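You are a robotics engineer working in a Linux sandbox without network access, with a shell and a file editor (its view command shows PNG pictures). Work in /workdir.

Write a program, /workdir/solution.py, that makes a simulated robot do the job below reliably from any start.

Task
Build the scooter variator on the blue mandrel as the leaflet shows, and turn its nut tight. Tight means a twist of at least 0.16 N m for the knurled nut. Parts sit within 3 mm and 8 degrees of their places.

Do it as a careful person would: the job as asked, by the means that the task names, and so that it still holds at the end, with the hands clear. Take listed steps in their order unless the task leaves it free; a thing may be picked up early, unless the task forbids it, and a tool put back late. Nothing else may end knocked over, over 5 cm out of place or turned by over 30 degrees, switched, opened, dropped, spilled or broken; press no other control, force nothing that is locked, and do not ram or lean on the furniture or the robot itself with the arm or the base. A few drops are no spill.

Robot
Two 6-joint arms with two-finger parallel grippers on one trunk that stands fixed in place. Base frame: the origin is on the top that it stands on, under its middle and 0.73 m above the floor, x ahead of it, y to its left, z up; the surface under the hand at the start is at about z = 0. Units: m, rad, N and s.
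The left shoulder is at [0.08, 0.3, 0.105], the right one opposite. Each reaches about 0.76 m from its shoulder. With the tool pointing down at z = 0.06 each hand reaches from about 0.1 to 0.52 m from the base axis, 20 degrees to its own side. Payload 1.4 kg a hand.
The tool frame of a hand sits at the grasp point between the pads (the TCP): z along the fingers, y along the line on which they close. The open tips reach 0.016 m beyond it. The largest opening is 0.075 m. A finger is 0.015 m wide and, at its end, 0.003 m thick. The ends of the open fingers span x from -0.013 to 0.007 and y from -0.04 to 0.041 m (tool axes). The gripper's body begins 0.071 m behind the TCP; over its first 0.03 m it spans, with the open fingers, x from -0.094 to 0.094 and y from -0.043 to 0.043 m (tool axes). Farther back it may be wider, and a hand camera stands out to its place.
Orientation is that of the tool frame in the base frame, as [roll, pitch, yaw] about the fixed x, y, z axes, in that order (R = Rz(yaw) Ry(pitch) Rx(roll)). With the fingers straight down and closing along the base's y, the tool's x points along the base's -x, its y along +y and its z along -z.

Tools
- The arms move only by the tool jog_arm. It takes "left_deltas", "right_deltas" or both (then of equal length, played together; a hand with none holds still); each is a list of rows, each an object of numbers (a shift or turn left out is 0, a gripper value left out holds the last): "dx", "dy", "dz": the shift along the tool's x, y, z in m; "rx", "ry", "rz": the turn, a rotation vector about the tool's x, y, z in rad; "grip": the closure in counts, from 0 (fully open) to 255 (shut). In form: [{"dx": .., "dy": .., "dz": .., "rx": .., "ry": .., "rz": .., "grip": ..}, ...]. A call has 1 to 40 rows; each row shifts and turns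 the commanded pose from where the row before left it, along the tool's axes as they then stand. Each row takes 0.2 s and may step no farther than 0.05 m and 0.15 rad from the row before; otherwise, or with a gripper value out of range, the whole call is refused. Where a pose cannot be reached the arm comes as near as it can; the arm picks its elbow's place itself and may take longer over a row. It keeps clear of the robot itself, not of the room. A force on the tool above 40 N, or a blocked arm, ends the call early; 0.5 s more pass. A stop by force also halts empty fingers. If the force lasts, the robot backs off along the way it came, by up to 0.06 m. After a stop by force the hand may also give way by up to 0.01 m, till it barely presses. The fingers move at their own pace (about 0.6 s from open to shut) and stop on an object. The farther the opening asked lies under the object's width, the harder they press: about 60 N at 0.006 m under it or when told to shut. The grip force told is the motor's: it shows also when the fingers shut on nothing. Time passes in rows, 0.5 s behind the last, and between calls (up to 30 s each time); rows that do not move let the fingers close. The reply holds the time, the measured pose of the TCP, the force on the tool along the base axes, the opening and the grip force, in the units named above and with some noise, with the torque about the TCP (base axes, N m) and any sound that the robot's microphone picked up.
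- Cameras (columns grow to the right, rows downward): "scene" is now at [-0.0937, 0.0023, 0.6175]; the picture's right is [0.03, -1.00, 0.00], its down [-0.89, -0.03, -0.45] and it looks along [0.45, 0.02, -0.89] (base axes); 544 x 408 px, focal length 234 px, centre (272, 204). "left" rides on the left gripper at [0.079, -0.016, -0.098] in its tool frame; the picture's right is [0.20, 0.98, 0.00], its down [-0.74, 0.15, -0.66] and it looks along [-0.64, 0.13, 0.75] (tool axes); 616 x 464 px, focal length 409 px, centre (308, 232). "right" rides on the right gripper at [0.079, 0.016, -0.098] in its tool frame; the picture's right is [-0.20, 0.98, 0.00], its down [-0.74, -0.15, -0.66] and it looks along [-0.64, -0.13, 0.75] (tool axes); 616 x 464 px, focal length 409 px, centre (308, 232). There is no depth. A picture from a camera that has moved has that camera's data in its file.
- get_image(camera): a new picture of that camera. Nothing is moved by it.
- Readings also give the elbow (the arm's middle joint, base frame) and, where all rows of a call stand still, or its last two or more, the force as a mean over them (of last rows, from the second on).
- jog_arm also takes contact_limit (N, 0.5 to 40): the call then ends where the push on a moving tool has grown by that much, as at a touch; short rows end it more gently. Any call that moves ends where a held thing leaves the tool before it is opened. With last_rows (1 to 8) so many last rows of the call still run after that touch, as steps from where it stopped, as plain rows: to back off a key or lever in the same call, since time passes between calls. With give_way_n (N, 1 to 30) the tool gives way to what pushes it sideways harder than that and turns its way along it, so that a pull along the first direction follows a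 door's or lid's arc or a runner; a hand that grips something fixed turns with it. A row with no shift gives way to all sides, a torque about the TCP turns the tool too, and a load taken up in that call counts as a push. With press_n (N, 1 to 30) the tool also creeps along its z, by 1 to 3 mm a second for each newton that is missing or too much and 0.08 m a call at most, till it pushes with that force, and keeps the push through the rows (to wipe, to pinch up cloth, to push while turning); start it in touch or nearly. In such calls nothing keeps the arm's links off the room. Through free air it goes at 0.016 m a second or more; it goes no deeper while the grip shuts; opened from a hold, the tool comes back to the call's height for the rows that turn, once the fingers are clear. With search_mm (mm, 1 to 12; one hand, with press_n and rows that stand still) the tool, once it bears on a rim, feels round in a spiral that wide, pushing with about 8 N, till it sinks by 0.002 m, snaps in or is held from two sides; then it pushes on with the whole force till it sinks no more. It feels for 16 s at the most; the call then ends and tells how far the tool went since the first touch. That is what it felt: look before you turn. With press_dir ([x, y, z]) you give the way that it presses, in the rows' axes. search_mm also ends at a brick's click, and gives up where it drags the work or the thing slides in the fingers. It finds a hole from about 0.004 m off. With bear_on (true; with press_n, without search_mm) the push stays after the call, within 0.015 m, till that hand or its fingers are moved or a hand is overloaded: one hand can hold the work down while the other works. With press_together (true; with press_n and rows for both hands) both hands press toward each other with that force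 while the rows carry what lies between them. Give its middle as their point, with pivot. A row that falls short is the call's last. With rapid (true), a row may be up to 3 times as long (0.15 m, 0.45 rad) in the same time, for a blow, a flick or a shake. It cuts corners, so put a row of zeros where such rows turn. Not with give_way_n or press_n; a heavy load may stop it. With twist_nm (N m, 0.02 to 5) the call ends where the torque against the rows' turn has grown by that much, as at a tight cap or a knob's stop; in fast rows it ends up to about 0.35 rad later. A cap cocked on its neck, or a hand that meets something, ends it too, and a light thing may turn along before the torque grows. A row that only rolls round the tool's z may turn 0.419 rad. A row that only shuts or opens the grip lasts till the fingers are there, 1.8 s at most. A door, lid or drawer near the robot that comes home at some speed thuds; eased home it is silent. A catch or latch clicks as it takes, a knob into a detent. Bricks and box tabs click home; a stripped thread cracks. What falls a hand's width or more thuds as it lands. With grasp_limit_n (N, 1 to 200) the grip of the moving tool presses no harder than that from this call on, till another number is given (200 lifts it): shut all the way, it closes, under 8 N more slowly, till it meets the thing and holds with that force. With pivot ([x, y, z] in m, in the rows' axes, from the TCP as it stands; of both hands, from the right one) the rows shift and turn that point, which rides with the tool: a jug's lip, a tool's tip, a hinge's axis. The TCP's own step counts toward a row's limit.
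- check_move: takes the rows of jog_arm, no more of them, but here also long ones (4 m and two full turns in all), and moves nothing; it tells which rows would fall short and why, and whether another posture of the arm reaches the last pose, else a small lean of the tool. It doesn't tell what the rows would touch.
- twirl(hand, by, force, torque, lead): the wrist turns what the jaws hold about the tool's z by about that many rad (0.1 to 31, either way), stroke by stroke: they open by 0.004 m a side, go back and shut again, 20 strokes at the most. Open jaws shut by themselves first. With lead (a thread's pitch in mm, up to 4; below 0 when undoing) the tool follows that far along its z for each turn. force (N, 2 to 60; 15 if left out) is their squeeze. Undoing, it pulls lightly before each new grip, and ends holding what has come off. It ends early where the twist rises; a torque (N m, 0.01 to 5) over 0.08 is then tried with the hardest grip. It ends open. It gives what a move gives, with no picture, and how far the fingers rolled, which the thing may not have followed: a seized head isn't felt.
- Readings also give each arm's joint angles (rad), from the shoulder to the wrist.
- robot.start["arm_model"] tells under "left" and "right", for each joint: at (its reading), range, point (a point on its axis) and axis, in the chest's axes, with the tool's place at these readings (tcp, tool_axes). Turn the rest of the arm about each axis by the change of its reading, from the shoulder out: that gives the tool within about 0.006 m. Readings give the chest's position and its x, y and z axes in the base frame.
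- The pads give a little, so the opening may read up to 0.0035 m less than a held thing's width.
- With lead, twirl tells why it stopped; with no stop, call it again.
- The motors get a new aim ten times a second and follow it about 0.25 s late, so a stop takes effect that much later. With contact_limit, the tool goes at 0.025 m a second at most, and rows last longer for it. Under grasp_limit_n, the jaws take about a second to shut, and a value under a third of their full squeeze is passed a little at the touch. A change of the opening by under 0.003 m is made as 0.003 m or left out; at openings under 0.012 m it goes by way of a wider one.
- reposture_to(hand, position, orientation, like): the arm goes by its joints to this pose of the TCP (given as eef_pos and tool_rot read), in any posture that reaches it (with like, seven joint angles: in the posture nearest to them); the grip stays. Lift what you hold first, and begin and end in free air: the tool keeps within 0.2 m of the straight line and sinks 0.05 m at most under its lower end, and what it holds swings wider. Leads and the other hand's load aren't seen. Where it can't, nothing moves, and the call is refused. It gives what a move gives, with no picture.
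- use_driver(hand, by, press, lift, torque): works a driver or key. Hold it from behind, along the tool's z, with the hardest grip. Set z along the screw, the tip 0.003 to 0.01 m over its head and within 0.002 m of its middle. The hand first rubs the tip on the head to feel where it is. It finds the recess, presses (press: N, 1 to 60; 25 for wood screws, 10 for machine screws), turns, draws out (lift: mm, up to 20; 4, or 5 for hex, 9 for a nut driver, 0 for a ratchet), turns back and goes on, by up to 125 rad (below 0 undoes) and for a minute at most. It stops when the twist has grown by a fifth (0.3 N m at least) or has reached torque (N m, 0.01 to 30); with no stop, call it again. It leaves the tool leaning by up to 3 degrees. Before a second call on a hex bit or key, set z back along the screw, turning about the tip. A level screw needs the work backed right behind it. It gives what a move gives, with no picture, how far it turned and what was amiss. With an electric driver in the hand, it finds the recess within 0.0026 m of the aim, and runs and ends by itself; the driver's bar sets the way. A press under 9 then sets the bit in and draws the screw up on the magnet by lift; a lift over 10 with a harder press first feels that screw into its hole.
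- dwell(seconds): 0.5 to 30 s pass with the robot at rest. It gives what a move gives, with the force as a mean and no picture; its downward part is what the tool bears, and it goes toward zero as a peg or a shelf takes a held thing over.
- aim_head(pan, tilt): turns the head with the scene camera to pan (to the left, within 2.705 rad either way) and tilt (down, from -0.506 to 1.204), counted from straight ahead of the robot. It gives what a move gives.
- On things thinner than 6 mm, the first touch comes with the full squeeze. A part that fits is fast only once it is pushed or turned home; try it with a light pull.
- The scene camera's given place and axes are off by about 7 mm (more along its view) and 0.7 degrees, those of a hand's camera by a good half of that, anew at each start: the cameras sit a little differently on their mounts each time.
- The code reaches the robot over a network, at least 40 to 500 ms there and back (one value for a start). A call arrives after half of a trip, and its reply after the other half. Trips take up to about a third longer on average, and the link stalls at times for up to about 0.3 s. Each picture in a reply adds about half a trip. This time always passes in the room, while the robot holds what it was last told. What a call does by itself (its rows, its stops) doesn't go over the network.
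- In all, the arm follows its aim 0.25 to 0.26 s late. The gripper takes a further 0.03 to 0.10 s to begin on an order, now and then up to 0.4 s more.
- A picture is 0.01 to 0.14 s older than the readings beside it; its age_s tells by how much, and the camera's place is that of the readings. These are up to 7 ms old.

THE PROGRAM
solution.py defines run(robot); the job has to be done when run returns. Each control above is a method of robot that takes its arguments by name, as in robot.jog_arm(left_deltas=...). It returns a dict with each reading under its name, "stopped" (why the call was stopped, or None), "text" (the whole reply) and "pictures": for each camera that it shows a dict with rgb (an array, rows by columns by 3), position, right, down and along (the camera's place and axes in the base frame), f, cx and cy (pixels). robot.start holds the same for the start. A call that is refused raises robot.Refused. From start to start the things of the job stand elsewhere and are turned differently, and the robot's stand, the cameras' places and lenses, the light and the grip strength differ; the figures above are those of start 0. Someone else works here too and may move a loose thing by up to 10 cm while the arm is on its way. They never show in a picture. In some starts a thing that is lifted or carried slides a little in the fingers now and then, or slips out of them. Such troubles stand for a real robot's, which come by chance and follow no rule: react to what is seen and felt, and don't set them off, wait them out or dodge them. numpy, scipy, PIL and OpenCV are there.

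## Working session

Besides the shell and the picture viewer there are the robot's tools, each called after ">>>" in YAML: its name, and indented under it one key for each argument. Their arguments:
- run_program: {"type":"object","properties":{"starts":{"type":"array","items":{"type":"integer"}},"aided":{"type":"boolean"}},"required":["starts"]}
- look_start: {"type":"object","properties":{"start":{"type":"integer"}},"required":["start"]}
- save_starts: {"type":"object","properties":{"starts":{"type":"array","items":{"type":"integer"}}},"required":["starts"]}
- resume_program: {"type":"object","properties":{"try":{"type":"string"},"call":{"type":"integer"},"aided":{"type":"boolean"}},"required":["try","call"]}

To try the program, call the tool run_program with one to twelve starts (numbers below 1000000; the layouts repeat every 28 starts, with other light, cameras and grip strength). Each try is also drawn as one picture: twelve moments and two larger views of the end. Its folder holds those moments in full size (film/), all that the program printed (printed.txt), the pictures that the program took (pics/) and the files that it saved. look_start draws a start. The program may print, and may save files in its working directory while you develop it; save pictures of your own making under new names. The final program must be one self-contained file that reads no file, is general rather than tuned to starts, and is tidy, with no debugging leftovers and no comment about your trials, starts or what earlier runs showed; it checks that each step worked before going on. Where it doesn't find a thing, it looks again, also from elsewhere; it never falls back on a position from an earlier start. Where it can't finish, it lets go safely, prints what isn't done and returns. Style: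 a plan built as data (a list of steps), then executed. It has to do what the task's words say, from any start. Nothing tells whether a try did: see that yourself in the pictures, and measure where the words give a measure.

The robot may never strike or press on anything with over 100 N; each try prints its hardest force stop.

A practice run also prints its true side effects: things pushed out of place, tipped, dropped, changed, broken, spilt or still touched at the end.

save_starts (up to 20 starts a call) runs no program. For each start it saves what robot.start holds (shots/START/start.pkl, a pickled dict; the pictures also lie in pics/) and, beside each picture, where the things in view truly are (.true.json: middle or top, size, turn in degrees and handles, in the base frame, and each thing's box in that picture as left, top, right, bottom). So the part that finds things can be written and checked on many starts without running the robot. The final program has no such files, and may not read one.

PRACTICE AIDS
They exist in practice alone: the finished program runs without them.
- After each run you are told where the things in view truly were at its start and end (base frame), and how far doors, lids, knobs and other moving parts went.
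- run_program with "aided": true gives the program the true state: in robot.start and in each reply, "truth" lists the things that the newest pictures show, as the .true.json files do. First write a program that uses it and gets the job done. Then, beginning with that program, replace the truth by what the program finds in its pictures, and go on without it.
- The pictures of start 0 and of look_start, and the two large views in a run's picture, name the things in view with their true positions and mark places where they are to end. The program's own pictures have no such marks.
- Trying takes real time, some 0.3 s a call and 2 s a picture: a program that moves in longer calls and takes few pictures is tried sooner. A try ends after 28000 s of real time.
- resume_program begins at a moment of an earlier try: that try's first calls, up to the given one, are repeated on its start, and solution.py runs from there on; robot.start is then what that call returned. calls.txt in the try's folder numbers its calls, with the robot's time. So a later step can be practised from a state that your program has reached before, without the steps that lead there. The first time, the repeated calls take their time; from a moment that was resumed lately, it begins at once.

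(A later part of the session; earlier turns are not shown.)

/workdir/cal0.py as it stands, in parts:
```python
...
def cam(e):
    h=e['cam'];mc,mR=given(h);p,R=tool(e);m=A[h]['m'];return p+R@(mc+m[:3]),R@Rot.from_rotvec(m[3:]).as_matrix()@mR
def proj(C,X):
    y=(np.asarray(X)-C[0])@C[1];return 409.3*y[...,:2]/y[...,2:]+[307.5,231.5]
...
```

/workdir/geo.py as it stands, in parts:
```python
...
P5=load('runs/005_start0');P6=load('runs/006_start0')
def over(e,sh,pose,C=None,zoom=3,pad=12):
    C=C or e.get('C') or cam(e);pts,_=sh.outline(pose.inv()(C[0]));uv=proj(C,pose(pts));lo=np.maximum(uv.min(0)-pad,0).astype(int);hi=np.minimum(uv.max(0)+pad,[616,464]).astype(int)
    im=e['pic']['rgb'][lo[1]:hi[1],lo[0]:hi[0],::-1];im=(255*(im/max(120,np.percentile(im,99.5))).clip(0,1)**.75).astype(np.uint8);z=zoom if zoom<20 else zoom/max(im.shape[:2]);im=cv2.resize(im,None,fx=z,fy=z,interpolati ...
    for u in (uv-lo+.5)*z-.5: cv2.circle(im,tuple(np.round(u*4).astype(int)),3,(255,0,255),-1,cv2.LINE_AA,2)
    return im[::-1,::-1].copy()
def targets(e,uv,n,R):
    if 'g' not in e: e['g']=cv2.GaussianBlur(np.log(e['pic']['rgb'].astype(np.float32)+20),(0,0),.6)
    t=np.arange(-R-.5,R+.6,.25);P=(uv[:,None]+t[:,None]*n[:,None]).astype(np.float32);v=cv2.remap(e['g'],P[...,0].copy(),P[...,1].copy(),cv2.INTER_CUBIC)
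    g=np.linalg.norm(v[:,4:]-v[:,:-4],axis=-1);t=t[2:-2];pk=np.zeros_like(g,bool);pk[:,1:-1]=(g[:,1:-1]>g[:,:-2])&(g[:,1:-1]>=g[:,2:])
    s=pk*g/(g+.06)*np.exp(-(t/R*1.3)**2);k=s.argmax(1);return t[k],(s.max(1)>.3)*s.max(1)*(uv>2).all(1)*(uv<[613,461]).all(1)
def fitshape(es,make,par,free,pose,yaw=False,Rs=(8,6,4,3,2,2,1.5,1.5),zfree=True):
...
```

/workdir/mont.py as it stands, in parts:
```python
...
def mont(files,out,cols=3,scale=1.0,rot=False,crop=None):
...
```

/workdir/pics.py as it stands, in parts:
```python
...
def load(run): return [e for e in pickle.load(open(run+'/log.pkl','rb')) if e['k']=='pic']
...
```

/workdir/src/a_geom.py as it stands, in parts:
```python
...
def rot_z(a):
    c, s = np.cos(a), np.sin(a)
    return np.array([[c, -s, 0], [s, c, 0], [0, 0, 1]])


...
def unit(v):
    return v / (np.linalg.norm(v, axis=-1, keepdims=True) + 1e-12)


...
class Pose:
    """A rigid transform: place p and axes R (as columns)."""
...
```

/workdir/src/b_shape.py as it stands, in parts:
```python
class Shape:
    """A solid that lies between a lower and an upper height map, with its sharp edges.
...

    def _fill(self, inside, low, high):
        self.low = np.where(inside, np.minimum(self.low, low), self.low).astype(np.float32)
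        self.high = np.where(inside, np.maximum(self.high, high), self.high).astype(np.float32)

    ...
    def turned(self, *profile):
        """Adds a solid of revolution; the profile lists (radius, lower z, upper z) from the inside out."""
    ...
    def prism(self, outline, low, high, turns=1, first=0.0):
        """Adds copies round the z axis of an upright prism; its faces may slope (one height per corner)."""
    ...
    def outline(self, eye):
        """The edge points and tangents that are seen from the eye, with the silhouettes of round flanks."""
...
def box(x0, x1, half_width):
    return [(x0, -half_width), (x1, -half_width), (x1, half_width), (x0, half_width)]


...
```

```bash
cd /workdir && cat base1.py calib_dev.py cal0.py geo.py g1.py pics.py mont.py
```

```text
import pickle, time, os, sys, atexit
np.set_printoptions(precision=4, suppress=True, linewidth=200)
CAM={'left':np.array([.079,-.016,-.098]),'right':np.array([.079,.016,-.098])}
ALONG={'left':np.array([-.642,.133,.755]),'right':np.array([-.642,-.133,.755])}
LOG=[]
OFF={'left':np.array([-70.2,0.1,8.7,63,-24,-13.6])/1e3,'right':np.array([62.4,7.2,-24.2,-77.1,-1,-18.4])/1e3}
def save(): pickle.dump(LOG,open('log.pkl','wb'))
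def rpy(a): return Rot.from_euler('xyz', a).as_matrix()
def lg(R): return Rot.from_matrix(R).as_rotvec()
def ex(v): return Rot.from_rotvec(v).as_matrix()
class Arm:
    def __init__(s, robot, h):
        s.r, s.h = robot, h
        s.upd(robot.start)
        s.pc, s.Rc = s.p.copy(), s.R.copy()
        s.base=np.array([.06,.3*SIDE[h],0])
    def upd(s, o):
        s.o = o
        s.p = np.array(o[s.h + '_eef_pos']); s.R = rpy(o[s.h + '_tool_rot']); s.q=np.delete(o[s.h+'_joint angles'],2)
    def ori(s,p,lean=0,yaw=0,side=0):
        d=np.array(p)-s.base
        return rz(np.arctan2(d[1],d[0]))@ry(-np.radians(lean))@rx(np.radians(side))@rz(np.radians(yaw))@DOWN
    def play(s,poses,grip=None,**kw):
        rows=[];p,R=s.pc,s.Rc
        for p2,R2 in poses:
            row=dict(zip(('dx','dy','dz','rx','ry','rz'),map(float,(*(R.T@(p2-p)),*lg(R.T@R2)))))
            if grip is not None: row['grip']=grip
            rows.append(row);p,R=p2,R2
        t=s.r.check_move(**{s.h+'_deltas':rows[:40]})['text']
        if 'every row' not in t: print('SKIP',p,t[:150]);return None
        for i in range(0,len(rows),40):
            o=s.r.jog_arm(**{s.h+'_deltas':rows[i:i+40]},**kw)
        s.pc,s.Rc=p,R;s.upd(o)
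        if o['stopped']:
            print('STOP',o['stopped'])
            if 'commanded pose is now' in o['text']: s.pc,s.Rc=s.p.copy(),s.R.copy()
        LOG.append(dict(k='move',h=s.h,pc=s.pc.copy(),Rc=s.Rc.copy(),o={k:v for k,v in o.items() if k!='pictures'}))
        return o
    def goq(s,q,**kw):
        q0=ik(s.h,s.pc,s.Rc)
        for n in range(1,200):
            P=[fk(s.h,q0+(q-q0)*k/n) for k in range(n+1)]
            if all(np.linalg.norm(a[0]-b[0])<0.04 and np.linalg.norm(lg(a[1].T@b[1]))<0.14 for a,b in zip(P,P[1:])): break
        return s.play(P[1:]+P[-1:]*3,**kw)
    def go(s,p,R,**kw):
        p=np.array(p,float)
        q=ik(s.h,p,R)
        if q is None or min((q-OFF[s.h]-LO).min(),(HI-q+OFF[s.h]).min())<0.02: print('unreachable',p,q);return None
        return s.goq(q-OFF[s.h],**kw)
    def line(s,p,R=None,step=0.03,**kw):
        p=np.array(p,float);R=s.Rc if R is None else R;rv=lg(s.Rc.T@R)
        n=max(1,int(np.ceil(max(np.linalg.norm(p-s.pc)/step,np.linalg.norm(rv)/.14))))
        return s.play([(s.pc+(p-s.pc)*k/n,s.Rc@ex(rv*k/n)) for k in range(1,n+1)],**kw)
    def pic(s,tag='',cam=None):
        o=s.r.get_image(camera=cam or s.h)
        LOG.append(dict(k='pic',h=s.h,cam=cam or s.h,tag=tag,pic=o['pictures'][cam or s.h],truth=o.get('truth'),o={k:v for k,v in s.o.items() if k!='pictures'}))
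        return o
    def view(s,T,d,lean=0,yaw=0,side=0,tag='',up=0.,via=False):
        R=s.ori(T,lean,yaw,side);a=R@(ALONG[s.h]+up*np.array([.74,-.15*SIDE[s.h],.66]));p=np.array(T)-d*a/np.linalg.norm(a)-R@CAM[s.h]
        if via:
            pv=fk(s.h,ik(s.h,s.pc,s.Rc)+OFF[s.h])[0];pv[2]=.18;s.go(pv,s.ori(pv,25));pv=p.copy();pv[2]=.18;s.go(pv,s.ori(pv,25))
        if s.go(p,R): s.pic(tag)
import pickle,numpy as np,cv2,sys,time
from kin import *
from ba import camR
from scipy.sparse import coo_matrix
np.set_printoptions(precision=2,suppress=True,linewidth=200)
def ex(v): return Rot.from_rotvec(v).as_matrix()
def lg(R): return Rot.from_matrix(R).as_rotvec()
def given(S,h):
    c0=S['pictures'][h];R0=Rot.from_euler('xyz',S[h+'_tool_rot']).as_matrix();return R0.T@(c0['position']-S[h+'_eef_pos']),R0.T@camR(c0)
def prep(S,P):
    from ba import fingermask
    sift=cv2.SIFT_create(1500,contrastThreshold=0.01)
    masks={h:fingermask([e['pic']['rgb'] for e in P if e['cam']==h]) for h in {e['cam'] for e in P}}
    for e in P:
        h=e['cam'];mc,mR=given(S,h);R=camR(e['pic'])@mR.T;p=e['pic']['position']-R@mc;e['q']=ik(h,p,R);e['mount']=mc,mR;e['q0']=np.delete(S['arm_model'][h]['at'],2)
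        rgb=e['pic']['rgb'];g=cv2.cvtColor(rgb,cv2.COLOR_RGB2GRAY);g=cv2.GaussianBlur(g,(0,0),0.8);g=cv2.createCLAHE(3,(4,4)).apply(g)
        k,d=sift.detectAndCompute(g,(1-masks[h])*255);uv=np.array([x.pt for x in k])-.25;e['d']=np.sqrt(d/d.sum(1,keepdims=True));e['uv']=uv;e['size']=np.array([x.size for x in k])
        r=np.c_[(uv-[307.5,231.5])/409.3,np.ones(len(uv))];e['ray']=r/np.linalg.norm(r,axis=1,keepdims=True)
def matches(P):
    out=[]
    for i,a in enumerate(P):
        for j,b in enumerate(P[:i]):
            s=a['d']@b['d'].T;k=s.argmax(1);top=np.partition(s,-2,axis=1)[:,-2:]
            ok=(s.argmax(0)[k]==np.arange(len(k)))&(1-top[:,1]<.6*(1-top[:,0]))
            out+=[(i,j,*a['ray'][m],*b['ray'][k[m]],max(a['size'][m],b['size'][k[m]])) for m in np.flatnonzero(ok)]
    return np.array(out)
def campose(e,x,dq):
    p,R=fk(e['cam'],e['q']+x[:6]);p=p+fk(e['cam'],e['q0'])[0]-fk(e['cam'],e['q0']+x[:6]-dq)[0];return p+x[12:15]+R@(e['mount'][0]+x[6:9]),R@ex(x[9:12])@e['mount'][1]
def meet(ca,da,cb,db):
    n=np.cross(da,db);nn=(n*n).sum(1)+1e-9;w=cb-ca
    ta=(np.cross(w,db)*n).sum(1)/nn;tb=(np.cross(w,da)*n).sum(1)/nn
    miss=(w*n).sum(1)/np.sqrt(nn)/np.hypot(ta,tb)
    return miss,(ca+ta[:,None]*da+cb+tb[:,None]*db)/2,np.minimum(ta,tb),np.sqrt(nn)
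def solve(P,M,extra=None,iters=24,verbose=True):
    n=len(P);ia,ib=M[:,0].astype(int),M[:,1].astype(int);ra,rb=M[:,2:5],M[:,5:8];size=M[:,8]
    N=30+6*n;x=np.zeros(N);arm=[0 if e['cam']=='left' else 15 for e in P]
    sig=np.r_[np.tile([.004,.006,.006,.06,.04,.04]+[.004]*3+[.007]*3+[.002,.002,.002],2),np.tile([.003,.002,.002,.003,.003,.004],n)]
    def local(x,i): return x[arm[i]:arm[i]+15]+np.r_[x[30+6*i:36+6*i],np.zeros(9)]
    for it in range(iters):
        scale=max(.0008,.05*.7**it)
        C=[campose(e,local(x,i),x[30+6*i:36+6*i]) for i,e in enumerate(P)];c=np.array([k[0] for k in C]);R=np.array([k[1] for k in C])
        B=np.zeros((6*n,N))
        for i,e in enumerate(P):
            for k in range(15):
                c2,R2=campose(e,local(x,i)+1e-5*np.eye(15)[k],x[30+6*i:36+6*i]);col=np.r_[c2-c[i],lg(R2@R[i].T)]/1e-5
                B[6*i:6*i+6,arm[i]+k]=col
                if k<6 and it>8:
                    c2,R2=campose(e,local(x,i)+1e-5*np.eye(15)[k],x[30+6*i:36+6*i]+1e-5*np.eye(6)[k]);B[6*i:6*i+6,30+6*i+k]=np.r_[c2-c[i],lg(R2@R[i].T)]/1e-5
        a=[c[ia],np.einsum('nij,nj->ni',R[ia],ra),c[ib],np.einsum('nij,nj->ni',R[ib],rb)]
        r,X,t,par=meet(*a);J=np.zeros((len(r),12));Jz=np.zeros((len(r),12))
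        for k in range(12):
            b=list(a);e_=1e-6*np.eye(3)[k%3];b[k//3]=a[k//3]+(np.cross(e_,a[k//3]) if k//3%2 else e_);m=meet(*b);J[:,k]=(m[0]-r)/1e-6;Jz[:,k]=(m[1][:,2]-X[:,2])/1e-6
        ok=(t>.08)&(t<1.2)&(par>.08)&(X[:,2]>-.05)
        sg=scale*np.maximum(1,size/5)
        w=ok/(1+(r/sg/1.5)**2)**2/sg**2/4
        cols=np.c_[6*ia[:,None]+np.arange(6),6*ib[:,None]+np.arange(6)]
        H=np.diag(1/sig**2);g=x/sig**2
        sz=np.hypot(sg*t/par,.0005)*1.5;wz=ok*(abs(r)<2*sg)*(size>4)*(X[:,0]<.47)*(it>10)/(1+(X[:,2]/np.maximum(sz,.012*.7**(it-10)))**2)**2/sz**2/4*(extra is None)
        for JJ,rr,ww in ((J,r,w),(Jz,X[:,2],wz)):
            S=coo_matrix(((JJ*np.sqrt(ww)[:,None]).ravel(),(np.repeat(np.arange(len(r)),12),cols.ravel())),(len(r),6*n)).tocsr()
            H+=B.T@(S.T@S).toarray()@B;g+=B.T@(S.T@(rr*np.sqrt(ww)))
        x-=np.linalg.solve(H,g)
    inl=ok&(abs(r)<2*sg);cross=np.array(arm)[ia]!=np.array(arm)[ib]
    if verbose:
        print('matches',len(r),'inl',inl.sum(),'cross',(inl&cross).sum(),'bench',(inl&(abs(X[:,2])<sz)&(size>4)).sum(),'med px',np.median(abs(r[inl]))*409)
        sd=np.sqrt(np.diag(np.linalg.inv(H)))
        print(' L',x[:15]*1e3,'\n R',x[15:30]*1e3,'\n sd',sd[:15]*1e3)
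    return x,X[inl],size[inl]
if __name__=='__main__':
    from pics import load
    S=pickle.load(open('shots/0/start.pkl','rb'));P=load('runs/004_start0');t=time.time();prep(S,P);M=matches(P);print(time.time()-t)
    x,X,size=solve(P,M,extra=1);print(time.time()-t)
    k=(X[:,0]<.45)&(size>4);print(np.histogram(X[k,2]*1000,np.arange(-11,30,2))[0])
    pickle.dump(x,open('x0.pkl','wb'))
import pickle,numpy as np,cv2
from kin import *
from ba import camR
S0=pickle.load(open('shots/0/start.pkl','rb'))
A={'left':dict(off=np.array([-70.21,0.12,8.66,63.07,-23.99,-13.58])/1e3,m=np.array([-1.97,2.92,3.45,-0.78,5.67,-0.74])/1e3),
   'right':dict(off=np.array([62.43,7.21,-24.22,-77.13,-1.,-18.37])/1e3,m=np.array([0.32,-1.67,-6.09,0.36,4.01,0.1])/1e3)}
x=pickle.load(open('x0.pkl','rb'));A={'left':dict(off=x[:6],m=x[6:12],b=x[12:15]),'right':dict(off=x[15:21],m=x[21:27],b=x[27:30])}
for h in A:
    q=np.delete(S0['arm_model'][h]['at'],2);A[h]['b']=A[h]['b']+fk(h,q)[0]-fk(h,q+A[h]['off'])[0]
def given(h):
    c0=S0['pictures'][h];R0=Rot.from_euler('xyz',S0[h+'_tool_rot']).as_matrix();return R0.T@(c0['position']-S0[h+'_eef_pos']),R0.T@camR(c0)
def tool(e):
    h=e['cam'];mc,mR=given(h);R=camR(e['pic'])@mR.T;p=e['pic']['position']-R@mc;p,R=fk(h,ik(h,p,R)+A[h]['off']);return p+A[h]['b'],R
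def cam(e):
    h=e['cam'];mc,mR=given(h);p,R=tool(e);m=A[h]['m'];return p+R@(mc+m[:3]),R@Rot.from_rotvec(m[3:]).as_matrix()@mR
def proj(C,X):
    y=(np.asarray(X)-C[0])@C[1];return 409.3*y[...,:2]/y[...,2:]+[307.5,231.5]
def rect(e,o,ax,ay,half=(.08,.08),res=.0003,grid=.01,gam=.6):
    u=np.arange(-half[0],half[0],res);v=-np.arange(-half[1],half[1],res);U,V=np.meshgrid(u,v)
    uv=proj(e.get('C') or cam(e),np.array(o)+U[...,None]*ax+V[...,None]*ay).astype(np.float32)
    im=cv2.remap(e['pic']['rgb'][...,::-1].copy(),uv[...,0],uv[...,1],cv2.INTER_CUBIC);im=(255*(im/255)**gam).astype(np.uint8)
    if grid:
        for a in np.arange(-20,21)*grid:
            for b in np.arange(-20,21)*grid:
                if abs(a)<half[0] and abs(b)<half[1]: cv2.circle(im,(int(round((a+half[0])/res)),int(round((half[1]-b)/res))),3 if a==0 and b==0 else 1,(0,0,255) if round(a/grid)%5==0 or round(b/grid)%5==0 else (0,255,0),-1)
    return im
from cal0 import cam,tool,proj,rect
from pics import *
for f in ('head','a_geom','b_shape'): exec(open(f'/workdir/src/{f}.py').read())
from scipy.optimize import least_squares
P5=load('runs/005_start0');P6=load('runs/006_start0')
def over(e,sh,pose,C=None,zoom=3,pad=12):
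    C=C or e.get('C') or cam(e);pts,_=sh.outline(pose.inv()(C[0]));uv=proj(C,pose(pts));lo=np.maximum(uv.min(0)-pad,0).astype(int);hi=np.minimum(uv.max(0)+pad,[616,464]).astype(int)
    im=e['pic']['rgb'][lo[1]:hi[1],lo[0]:hi[0],::-1];im=(255*(im/max(120,np.percentile(im,99.5))).clip(0,1)**.75).astype(np.uint8);z=zoom if zoom<20 else zoom/max(im.shape[:2]);im=cv2.resize(im,None,fx=z,fy=z,interpolation=cv2.INTER_CUBIC)
    for u in (uv-lo+.5)*z-.5: cv2.circle(im,tuple(np.round(u*4).astype(int)),3,(255,0,255),-1,cv2.LINE_AA,2)
    return im[::-1,::-1].copy()
def targets(e,uv,n,R):
    if 'g' not in e: e['g']=cv2.GaussianBlur(np.log(e['pic']['rgb'].astype(np.float32)+20),(0,0),.6)
    t=np.arange(-R-.5,R+.6,.25);P=(uv[:,None]+t[:,None]*n[:,None]).astype(np.float32);v=cv2.remap(e['g'],P[...,0].copy(),P[...,1].copy(),cv2.INTER_CUBIC)
    g=np.linalg.norm(v[:,4:]-v[:,:-4],axis=-1);t=t[2:-2];pk=np.zeros_like(g,bool);pk[:,1:-1]=(g[:,1:-1]>g[:,:-2])&(g[:,1:-1]>=g[:,2:])
    s=pk*g/(g+.06)*np.exp(-(t/R*1.3)**2);k=s.argmax(1);return t[k],(s.max(1)>.3)*s.max(1)*(uv>2).all(1)*(uv<[613,461]).all(1)
def fitshape(es,make,par,free,pose,yaw=False,Rs=(8,6,4,3,2,2,1.5,1.5),zfree=True):
    par=dict(par);n=len(es);x=np.zeros(len(free)+4+3*n);Cs=[cam(e) for e in es]
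    for it,R in enumerate(Rs):
        sh=make(**par);rows=[];rs=[];shs=[make(**{**par,k:par[k]+1e-3}) for k in free]
        for i,e in enumerate(es):
            C=(Cs[i][0]+x[len(free)+4+3*i:][:3],Cs[i][1]);e['C']=C;eye=pose.inv()(C[0]);pts,tg=sh.outline(eye);X=pose(pts);uv=proj(C,X);t2=proj(C,pose(pts+1e-4*tg))-uv;nr=unit(t2[:,::-1]*[1,-1])
            t,w=targets(e,uv,nr,R);w=w/(1+(t/R*2)**2);J=np.zeros((len(t),len(x)));d=lambda X2:((proj(C,X2)-uv)*nr).sum(1)
            for k,s2 in enumerate(shs):
                s2.hides=lambda p,e_:np.zeros(len(p),bool);p2,_=s2.outline(eye);from scipy.spatial import cKDTree;dd,j=cKDTree(p2).query(pts);J[:,k]=d(pose(p2[j]))/1e-3*(dd<1e-5)*(it>1)
            for k in range(3): J[:,len(free)+k]=d(X+1e-6*np.eye(3)[k])/1e-6;J[:,len(free)+4+3*i+k]=-J[:,len(free)+k]
            J[:,len(free)+3]=d(pose.nudged(np.r_[0,0,0,0,0,1e-5])(pts))/1e-5*yaw;rows.append(J*np.sqrt(w)[:,None]);rs.append(t*np.sqrt(w))
        J=np.vstack(rows);r=np.concatenate(rs);pw=np.r_[np.ones(len(free))*1.,1,1,1 if zfree else 1e12,1,np.full(3*n,1/.0004**2)];x[:len(free)+4]=0
        dx=np.linalg.solve(J.T@J+np.diag(pw),J.T@r-pw*x);x+=dx
        for k,f in enumerate(free): par[f]=round(float(par[f]+dx[k]),2)
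        pose=pose.nudged(np.r_[dx[len(free):][:3],0,0,dx[len(free)+3]])
    print(par,(pose.p*1000).round(1),round(np.degrees(pose.yaw),1),(x[len(free)+4:]*1000).round(1),'rms',r.std().round(2))
    return make(**par),pose
from geo import *
def mandrel(rc=15,zc=44,zb=26,ch=2,rs=7,zs=110,rt=6,ct=1,z0=2):
    return Shape(58).turned((0,z0,130),(rt-ct,z0,130),(rt,z0,130-ct),(rt,z0,zs+1),(rs,z0,zs),(rs,z0,zc),(rc,z0,zc),(rc,z0,zb),(55-ch,z0,zb),(55,z0,zb-ch))
es=[P5[i] for i in (8,9,10,7)];sh,po=fitshape(es,mandrel,dict(rc=15,zc=44,zb=26,ch=2,rs=7,zs=110,rt=6,ct=1,z0=2),['rc','zc','zb','ch','rs','zs','rt','z0'],Pose([.276,.046,.001]))
mont([over(e,sh,po,zoom=640) for e in es[:3]],'v/m.png',3)
import pickle,sys,numpy as np,cv2
from mont import mont
def load(run): return [e for e in pickle.load(open(run+'/log.pkl','rb')) if e['k']=='pic']
if __name__=='__main__':
    P=load(sys.argv[1]);ims=[]
    for i,e in enumerate(P):
        if e['tag'] in sys.argv[2].split(',') or str(i) in sys.argv[2].split(','):
            im=np.ascontiguousarray(e['pic']['rgb'][::-1,::-1,::-1]);cv2.putText(im,f"{i} {e['tag']}",(4,450),0,.6,(0,255,255),1);ims.append(im)
    mont(ims,'v/m.png',int(sys.argv[3]),float(sys.argv[4]) if len(sys.argv)>4 else 1)
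import sys,cv2,numpy as np
def mont(files,out,cols=3,scale=1.0,rot=False,crop=None):
    ims=[]
    for f in files:
        im=cv2.imread(f) if isinstance(f,str) else f
        if crop: im=im[crop[1]:crop[3],crop[0]:crop[2]]
        if rot: im=im[::-1,::-1]
        im=cv2.resize(im,None,fx=scale,fy=scale,interpolation=cv2.INTER_CUBIC if scale>1 else cv2.INTER_AREA)
        if isinstance(f,str): cv2.putText(im,f.split('/')[-1][:-4],(4,16),0,0.5,(0,255,255),1)
        ims.append(im)
    h=max(i.shape[0] for i in ims);w=max(i.shape[1] for i in ims)
    ims=[np.pad(i,((0,h-i.shape[0]),(0,w-i.shape[1]),(0,0))) for i in ims]
    while len(ims)%cols: ims.append(np.zeros_like(ims[0]))
    cv2.imwrite(out,np.vstack([np.hstack(ims[i:i+cols]) for i in range(0,len(ims),cols)]))
if __name__=='__main__':
    import argparse
    a=argparse.ArgumentParser();a.add_argument('f',nargs='+');a.add_argument('-c',type=int,default=3);a.add_argument('-s',type=float,default=1);a.add_argument('-r',action='store_true');a.add_argument('-o',default='v/m.png');a.add_argument('-k',type=int,nargs=4)
    a=a.parse_args();mont(a.f,a.o,a.c,a.s,a.r,a.k)
```

```bash
cd /workdir && cat solution.py | tail -30; cat ba.py | head -30; python -c "
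import json
for t in json.load(open('shots/0/pics/'+sorted(__import__('os').listdir('shots/0/pics'))[-1])): print(t)" ; ls shots/0/pics start0/pics
```

```text
    def view(s,T,d,lean=0,yaw=0,side=0,tag='',up=0.,via=False):
        R=s.ori(T,lean,yaw,side);a=R@(ALONG[s.h]+up*np.array([.74,-.15*SIDE[s.h],.66]));p=np.array(T)-d*a/np.linalg.norm(a)-R@CAM[s.h]
        if via:
            pv=fk(s.h,ik(s.h,s.pc,s.Rc)+OFF[s.h])[0];pv[2]=.18;s.go(pv,s.ori(pv,25));pv=p.copy();pv[2]=.18;s.go(pv,s.ori(pv,25))
        if s.go(p,R): s.pic(tag)
def frame(z,y):
    z=np.array(z,float);z/=np.linalg.norm(z);x=np.cross(y,z);x/=np.linalg.norm(x);return np.c_[x,np.cross(z,x),z]
def run(robot):
    t0=time.time()
    L = Arm(robot, 'left'); R = Arm(robot, 'right')
    p=np.array([.3,-.25,.2]);R.go(p,R.ori(p,25))
    G=np.array([.36,-.08,.21]);L.view(G+[-.02,-.02,.04],.30,55,0,tag='g0',via=True)
    for yaw,g in ((0,0),(-50,0),(40,0),(40,255),(-50,255)):
        R.go(G,R.ori(G,25,yaw),grip=g);R.pic('gr');L.pic('g')
    R.go(p,R.ori(p,25),grip=0)
    p=np.array([.25,.3,.2]);L.go(p,L.ori(p,25))
    # low side views, closing line upright
    def side(A,T,az,d,z,tag,sg):
        a=np.radians(az);Rt=frame([np.cos(a),np.sin(a),-.35],[0,0,sg]);v=Rt@ALONG[A.h];p=np.array(T)-d*v-Rt@CAM[A.h];p[2]=z
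        if A.go(p+[0,0,.13],Rt) and A.go(p,Rt): A.pic(tag);A.go(p+[0,0,.13],Rt)
    for sg in (1,-1):
        side(R,[.359,-.176,0],5,.18,.025,'ramp',sg);p=np.array([.25,-.25,.2]);R.go(p,R.ori(p,25))
    T=[.359,-.176,.008];R.view(T,.19,0,-80,-30,tag='ramp',via=True);R.view(T,.19,0,80,30,tag='ramp',via=True);R.view(T,.2,-10,0,0,tag='ramp',via=True)
    T=[.361,.0,.008];R.view(T,.16,15,0,tag='slide',via=True);R.view(T,.16,5,-50,0,tag='slide',via=True);R.view(T,.16,10,-80,35,tag='slide',via=True)
    p=np.array([.25,-.25,.2]);R.go(p,R.ori(p,25))
    T=[.237,.26,.025];L.view(T,.19,-5,80,30,tag='sl',via=True);L.view(T,.19,-5,-80,-30,tag='sl',via=True);L.view(T,.19,-15,0,0,tag='sl',via=True);L.view(T,.19,0,70,-15,tag='sl',via=True)
    T=[.402,.12,.036];L.view(T,.2,52,0,tag='fp',via=True);L.view(T,.2,5,0,tag='fp',via=True)
    p=np.array([.25,.3,.2]);L.go(p,L.ori(p,25))
    o=robot.reposture_to(hand='left',position=[.3,.3,.2],orientation=list(Rot.from_matrix(L.ori([.3,.3,.2],25)).as_euler('xyz')));print(o['text'][:200],o['text'][-100:])
    save();print(time.time()-t0)
import pickle,numpy as np,cv2,sys
from kin import *
from scipy.optimize import least_squares
from scipy.sparse import lil_matrix
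np.set_printoptions(precision=2,suppress=True,linewidth=200)
def camR(p): 
    M=np.c_[p['right'],p['down'],p['along']];u,s,v=np.linalg.svd(M);return u@v
def fingermask(ims):
    g=np.array([cv2.cvtColor(i,cv2.COLOR_RGB2LAB) for i in ims]).astype(float)
    sd=g.std(0);m=((sd[...,2]<2.0)).astype(np.uint8)
    m=cv2.morphologyEx(m,cv2.MORPH_OPEN,np.ones((5,5)));return cv2.dilate(m,np.ones((13,13)))
def feats(P):
    sift=cv2.SIFT_create(2500,contrastThreshold=0.012)
    masks={h:fingermask([e['pic']['rgb'] for e in P if e['cam']==h]) for h in {e['cam'] for e in P}}
    for e in P:
        g=cv2.cvtColor(e['pic']['rgb'],cv2.COLOR_RGB2GRAY);g=cv2.GaussianBlur(g,(0,0),0.8);g=cv2.createCLAHE(3,(4,4)).apply(g)
        k,d=sift.detectAndCompute(g,(1-masks[e['cam']])*255);e['kp']=np.array([x.pt for x in k]);e['d']=d
    return masks
def tracks(P):
    par={}
    def find(a):
        while par.setdefault(a,a)!=a: par[a]=par[par[a]];a=par[a]
        return a
    bf=cv2.BFMatcher();K=np.array([[409.3,0,308],[0,409.3,232],[0,0,1]])
    for i,a in enumerate(P):
        for j in range(i):
            b=P[j];m=[x for x,y in bf.knnMatch(a['d'],b['d'],k=2) if x.distance<0.75*y.distance]
            if len(m)<12: continue
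            pa=a['kp'][[x.queryIdx for x in m]];pb=b['kp'][[x.trainIdx for x in m]]
            E,inl=cv2.findEssentialMat(pa,pb,K,cv2.RANSAC,0.999,1.0)
time_s
things
shots/0/pics:
000_left.json
000_left.png
000_left.true.json
000_right.json
000_right.png
000_right.true.json
000_scene.json
000_scene.png
000_scene.true.json

start0/pics:
000_left.json
000_left.png
000_right.json
000_right.png
000_scene.json
000_scene.png
```

View /workdir/start0/pics/000_scene.png

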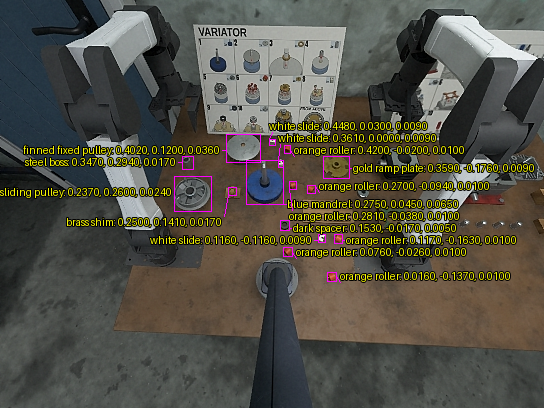

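```bash
cd /workdir && python pics.py runs/005_start0 0,1,2,4,5,6,7,8,15 3 1
```

```text
(no output)
```

View /workdir/v/m.png

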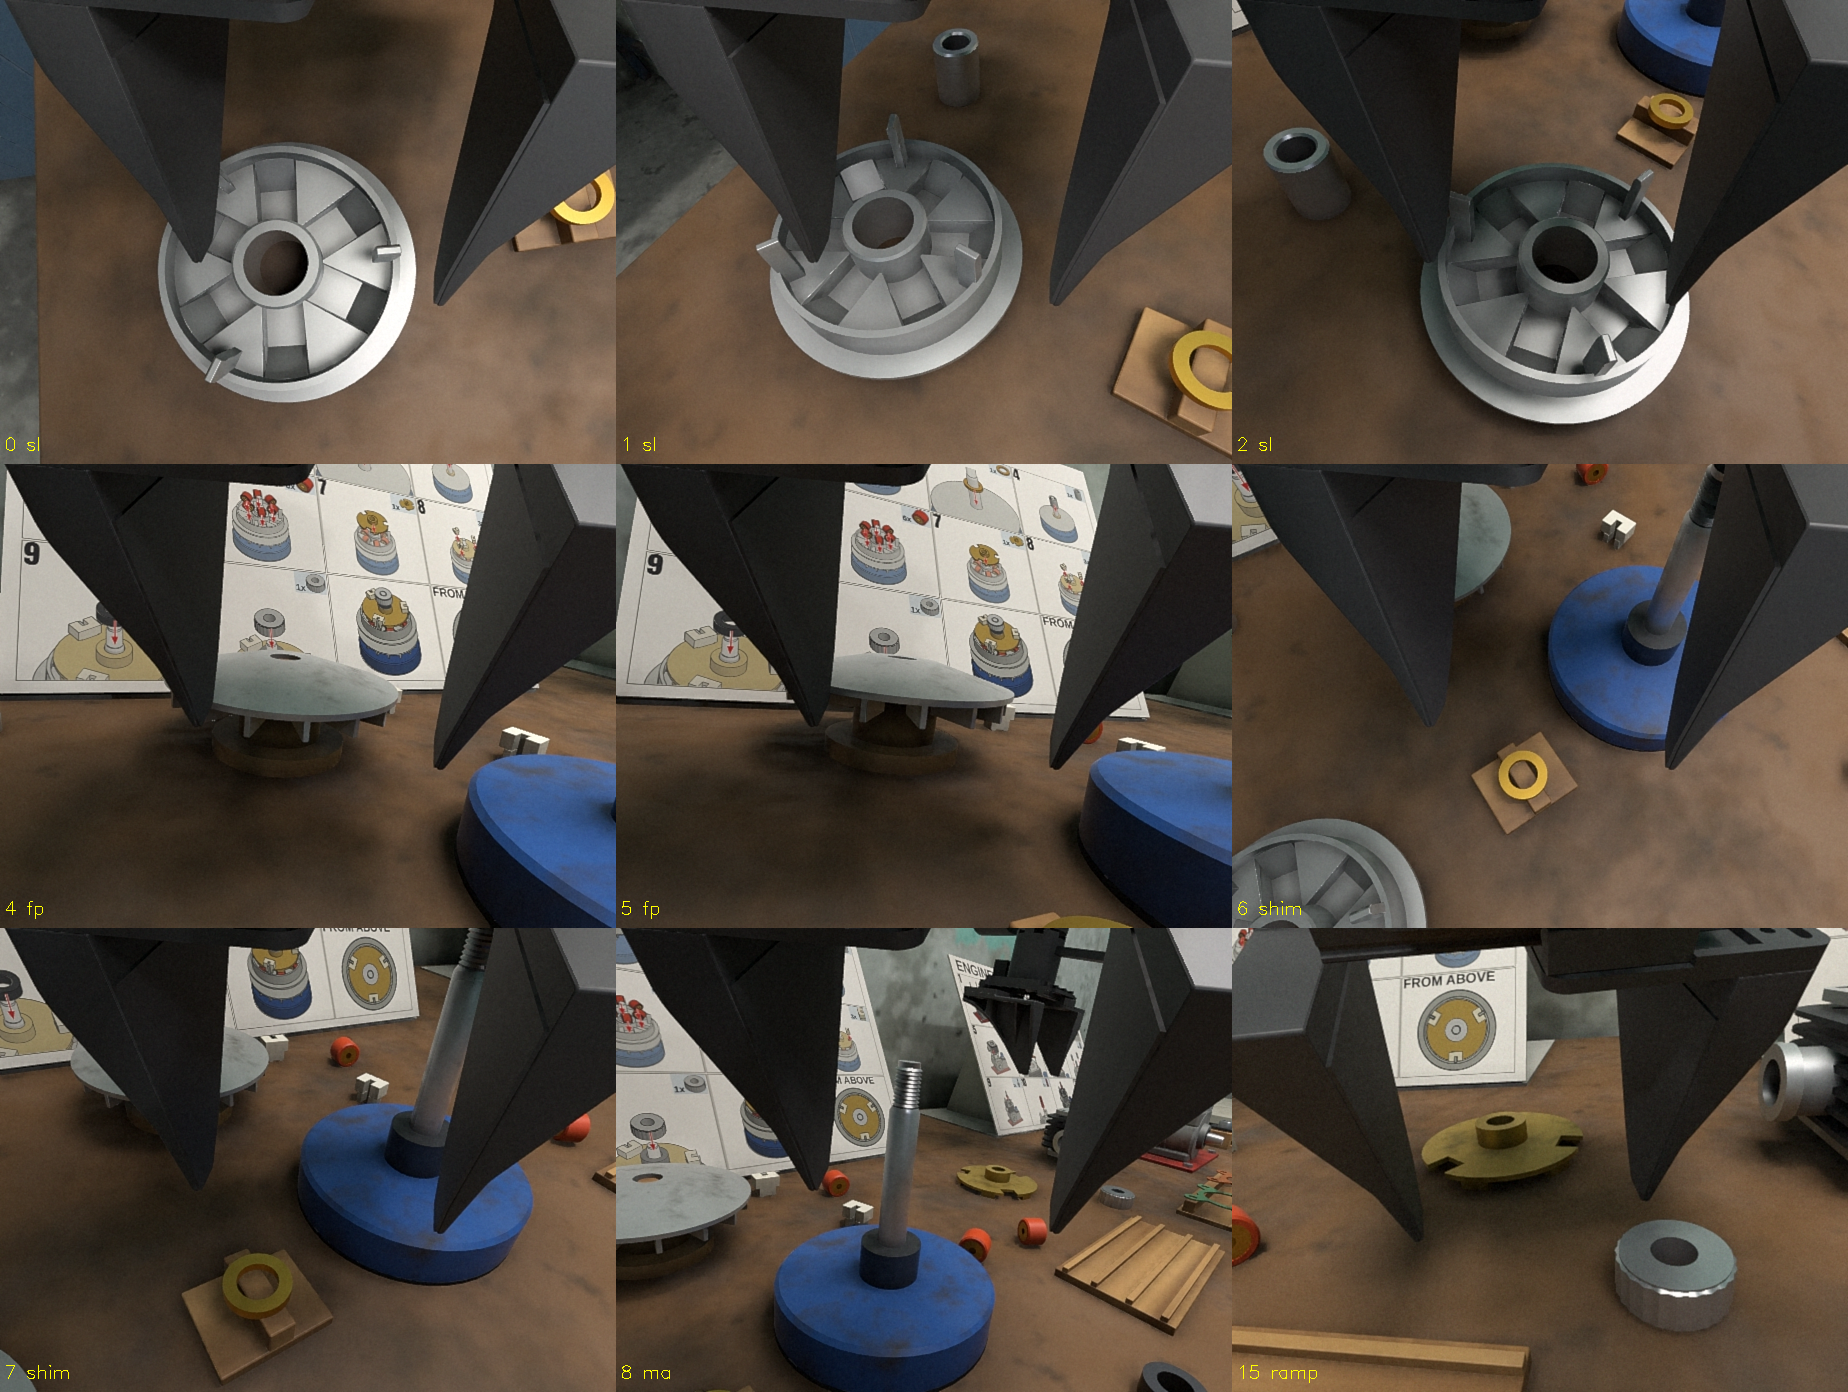

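```bash
cd /workdir && cat > g2.py <<'E'
from geo import *
ims=[]
for e in [P5[0],P5[1],P5[2]]+P6[17:21]:
    im=e['pic']['rgb'][::-1,::-1,::-1];C=cam(e);u=np.array([615,463])-proj(C,[.237,.26,.025]);u=u.astype(int)
    c=im[max(0,u[1]-150):u[1]+150,max(0,u[0]-150):u[0]+150];c=(255*(c/np.percentile(c,99.5)).clip(0,1)**.75).astype(np.uint8);ims.append(c)
mont([ims[i] for i in (0,1,2,3,4,6)],'v/m.png',3,2.1)
E
python g2.py
```

```text
(no output)
```

View /workdir/v/m.png

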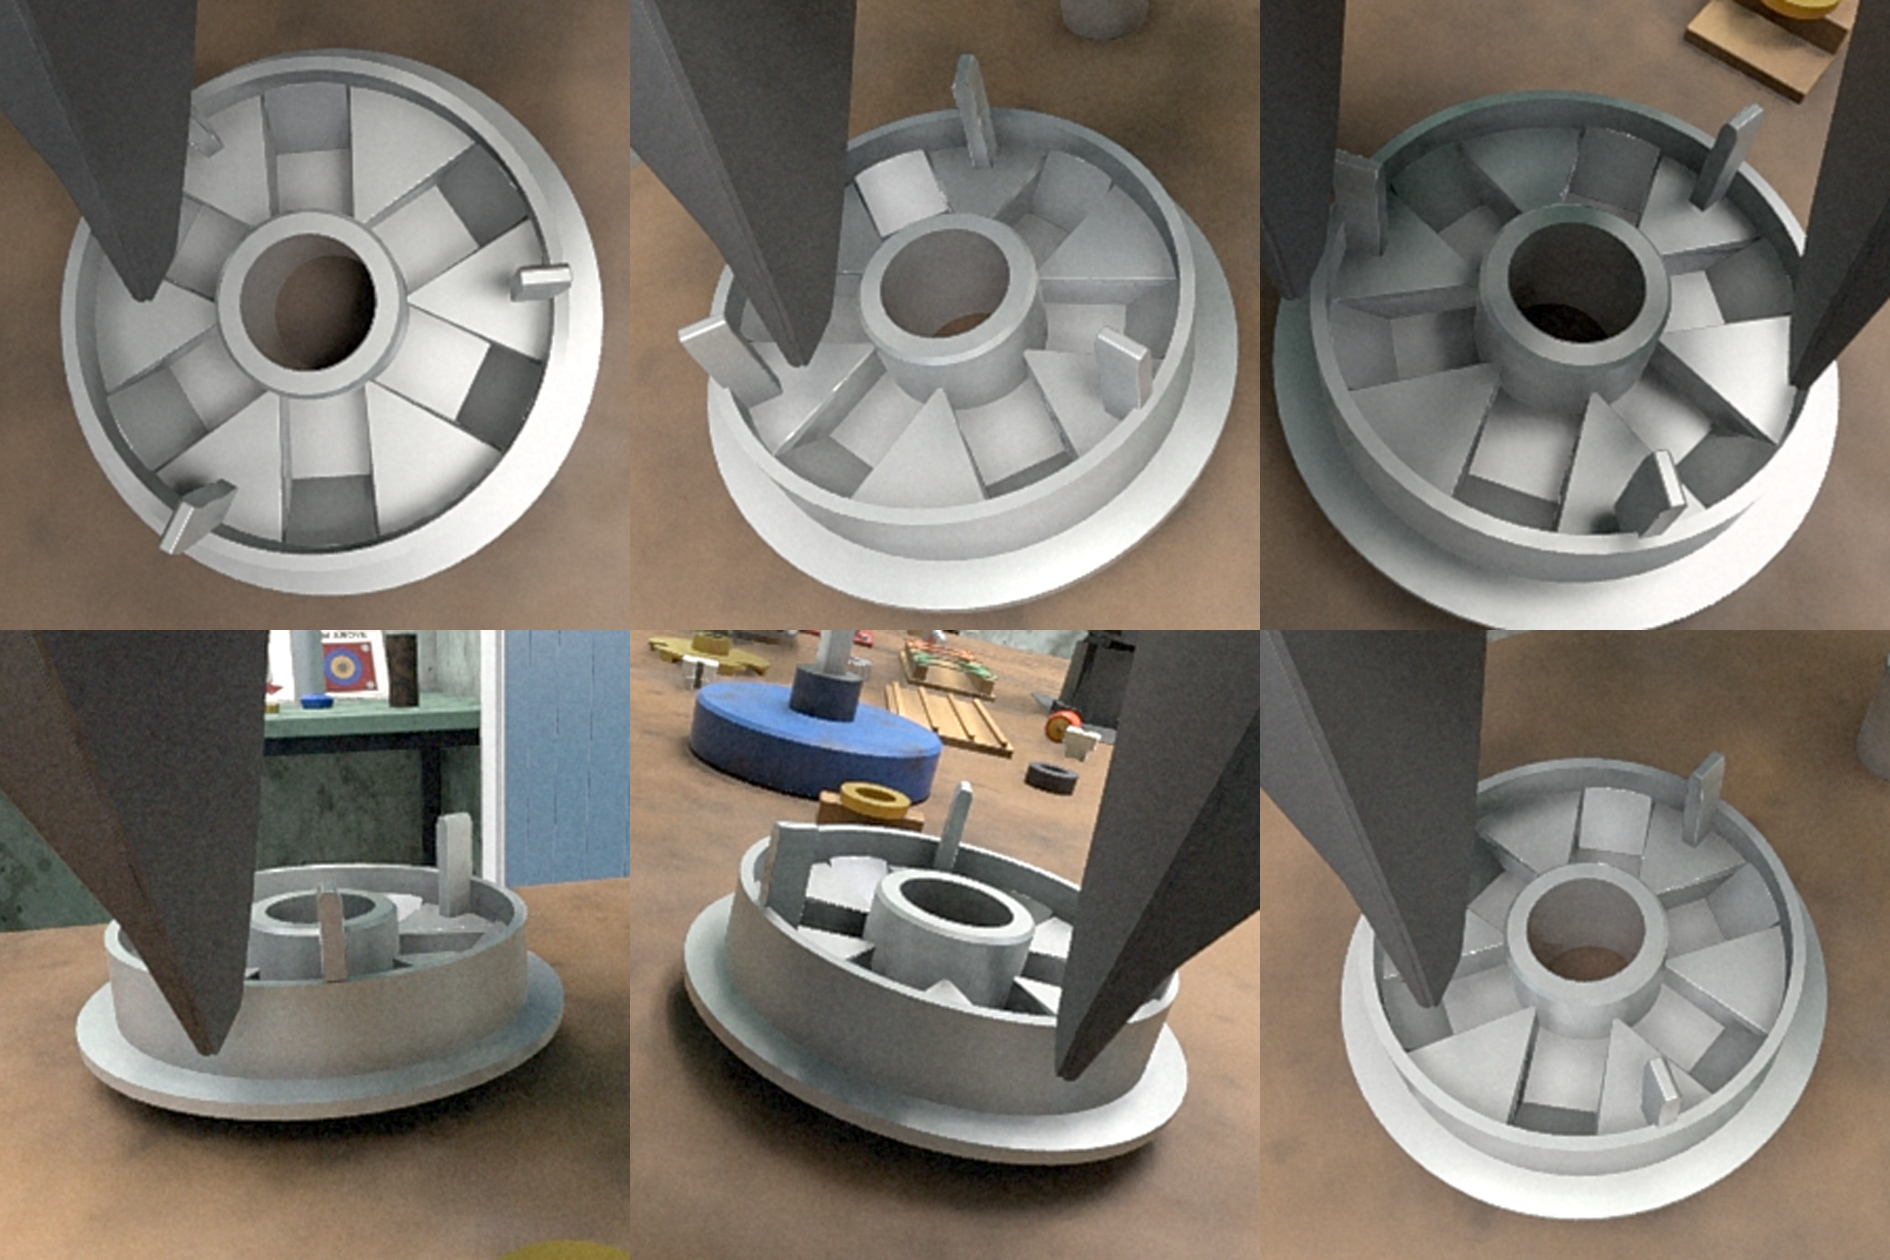

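```bash
cd /workdir && python - <<'E'
s=open('src/b_shape.py').read()
s=s.replace("""    def _fill(self, inside, low, high):
""","""    def _fill(self, inside, low, high):
        inside = cv2.erode(inside.astype(np.uint8), np.ones((3, 3))) > 0
""")
open('src/b_shape.py','w').write(s)
E
cat > g2.py <<'E'
from geo import *
def sliding(rb=12.5,rh=17,zh=31.5,zf=13,ri=44,ro=46.5,zw=30.5,zr0=10,zr1=12.5,hw=8.2,w0=17,w1=25,r1=29,p0=35,p1=43,pt=1.5,zp=47,rf=54,z1=24):
    s=Shape(57).turned((rb,0,zh),(rh-1,.7,zh),(rh,1,zh-1),(rh,1,zf),(ri,zr0*.77,zf),(ri,zr0*.77,zw),(ro,zr0*.83,zw),(ro,zr0*.83,zr1),(rf,zr0,zr1))
    a=np.pi/6-np.arcsin(hw/ri);x,y=ri*np.cos(a),ri*np.sin(a)
    s.prism([(2*hw,0),(x,-y),(ri,0),(x,y)],zf,np.array([w0,w1-(w1-w0)*(ri-x)/(ri-2*hw),w1,w1-(w1-w0)*(ri-x)/(ri-2*hw)]),6)
    s.prism(box(r1,ri-.5,hw),zf,np.array([zf+.01,z1,z1,zf+.01]),6,np.pi/6)
    return s.prism(box(p0,p1,pt),zf,zp,3)
par=dict(rb=12.5,rh=17,zh=31.5,zf=13,ri=44,ro=46.5,zw=30.5,zr0=10,zr1=12.5,hw=8.2,w0=17,w1=25,r1=29,p0=35,p1=43,pt=1.5,zp=47,rf=54,z1=24)
es=[P5[0],P5[1],P5[2]]+P6[17:21]
import json
print([t for t in json.load(open('shots/0/pics/000_scene.true.json'))['things'] if 'slid' in t['name']][0])
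# yaw search
C=cam(P5[0]);best=None
for yaw in range(0,120,4):
    po=Pose([.237,.26,.001],rot_z(np.radians(yaw)));sh=sliding() if yaw==0 else sh;sc=0
    for e in es[:3]:
        C=cam(e);pts,tg=sh.outline(po.inv()(C[0]));uv=proj(C,po(pts));t2=proj(C,po(pts+1e-4*tg))-uv;nr=unit(t2[:,::-1]*[1,-1]);sc+=targets(e,uv,nr,4)[1].sum()
    if best is None or sc>best[0]: best=sc,po
sh,po=fitshape(es,sliding,par,list(par),best[1],yaw=True,zfree=False,Rs=(6,4,4,3,3,2,2,1.5,1.5))
mont([over(es[i],sh,po,zoom=620) for i in (0,1,2,3,4,6)],'v/m.png',3)
E
time python g2.py
```

```text
{'name': 'sliding pulley', 'centre': [0.237, 0.26, 0.024], 'size': [0.108, 0.108, 0.047], 'yaw': -3.0, 'tilt': 0, 'foot_top_z': [0.0, 0.047], 'box': [174, 176, 211, 211]}
{'rb': 12.69, 'rh': 17.01, 'zh': 31.43, 'zf': 12.83, 'ri': 43.81, 'ro': 46.5, 'zw': 30.64, 'zr0': 9.93, 'zr1': 12.73, 'hw': 8.25, 'w0': 16.49, 'w1': 24.97, 'r1': 29.19, 'p0': 35.19, 'p1': 43.14, 'pt': 1.57, 'zp': 46.84, 'rf': 54.12, 'z1': 23.88} [237.4 259.9   1. ] 24.2 [ 0.4 -0.3  0.3 -0.2 -0.4  0.6  0.4  0.   0.3 -0.2  0.6 -0.9  0.3 -0.1 -0.6  0.1 -0.1 -0.3 -0.8  0.3  0.5] rms 0.2
real	0m10.787s
user	0m11.347s
sys	0m0.531s
```

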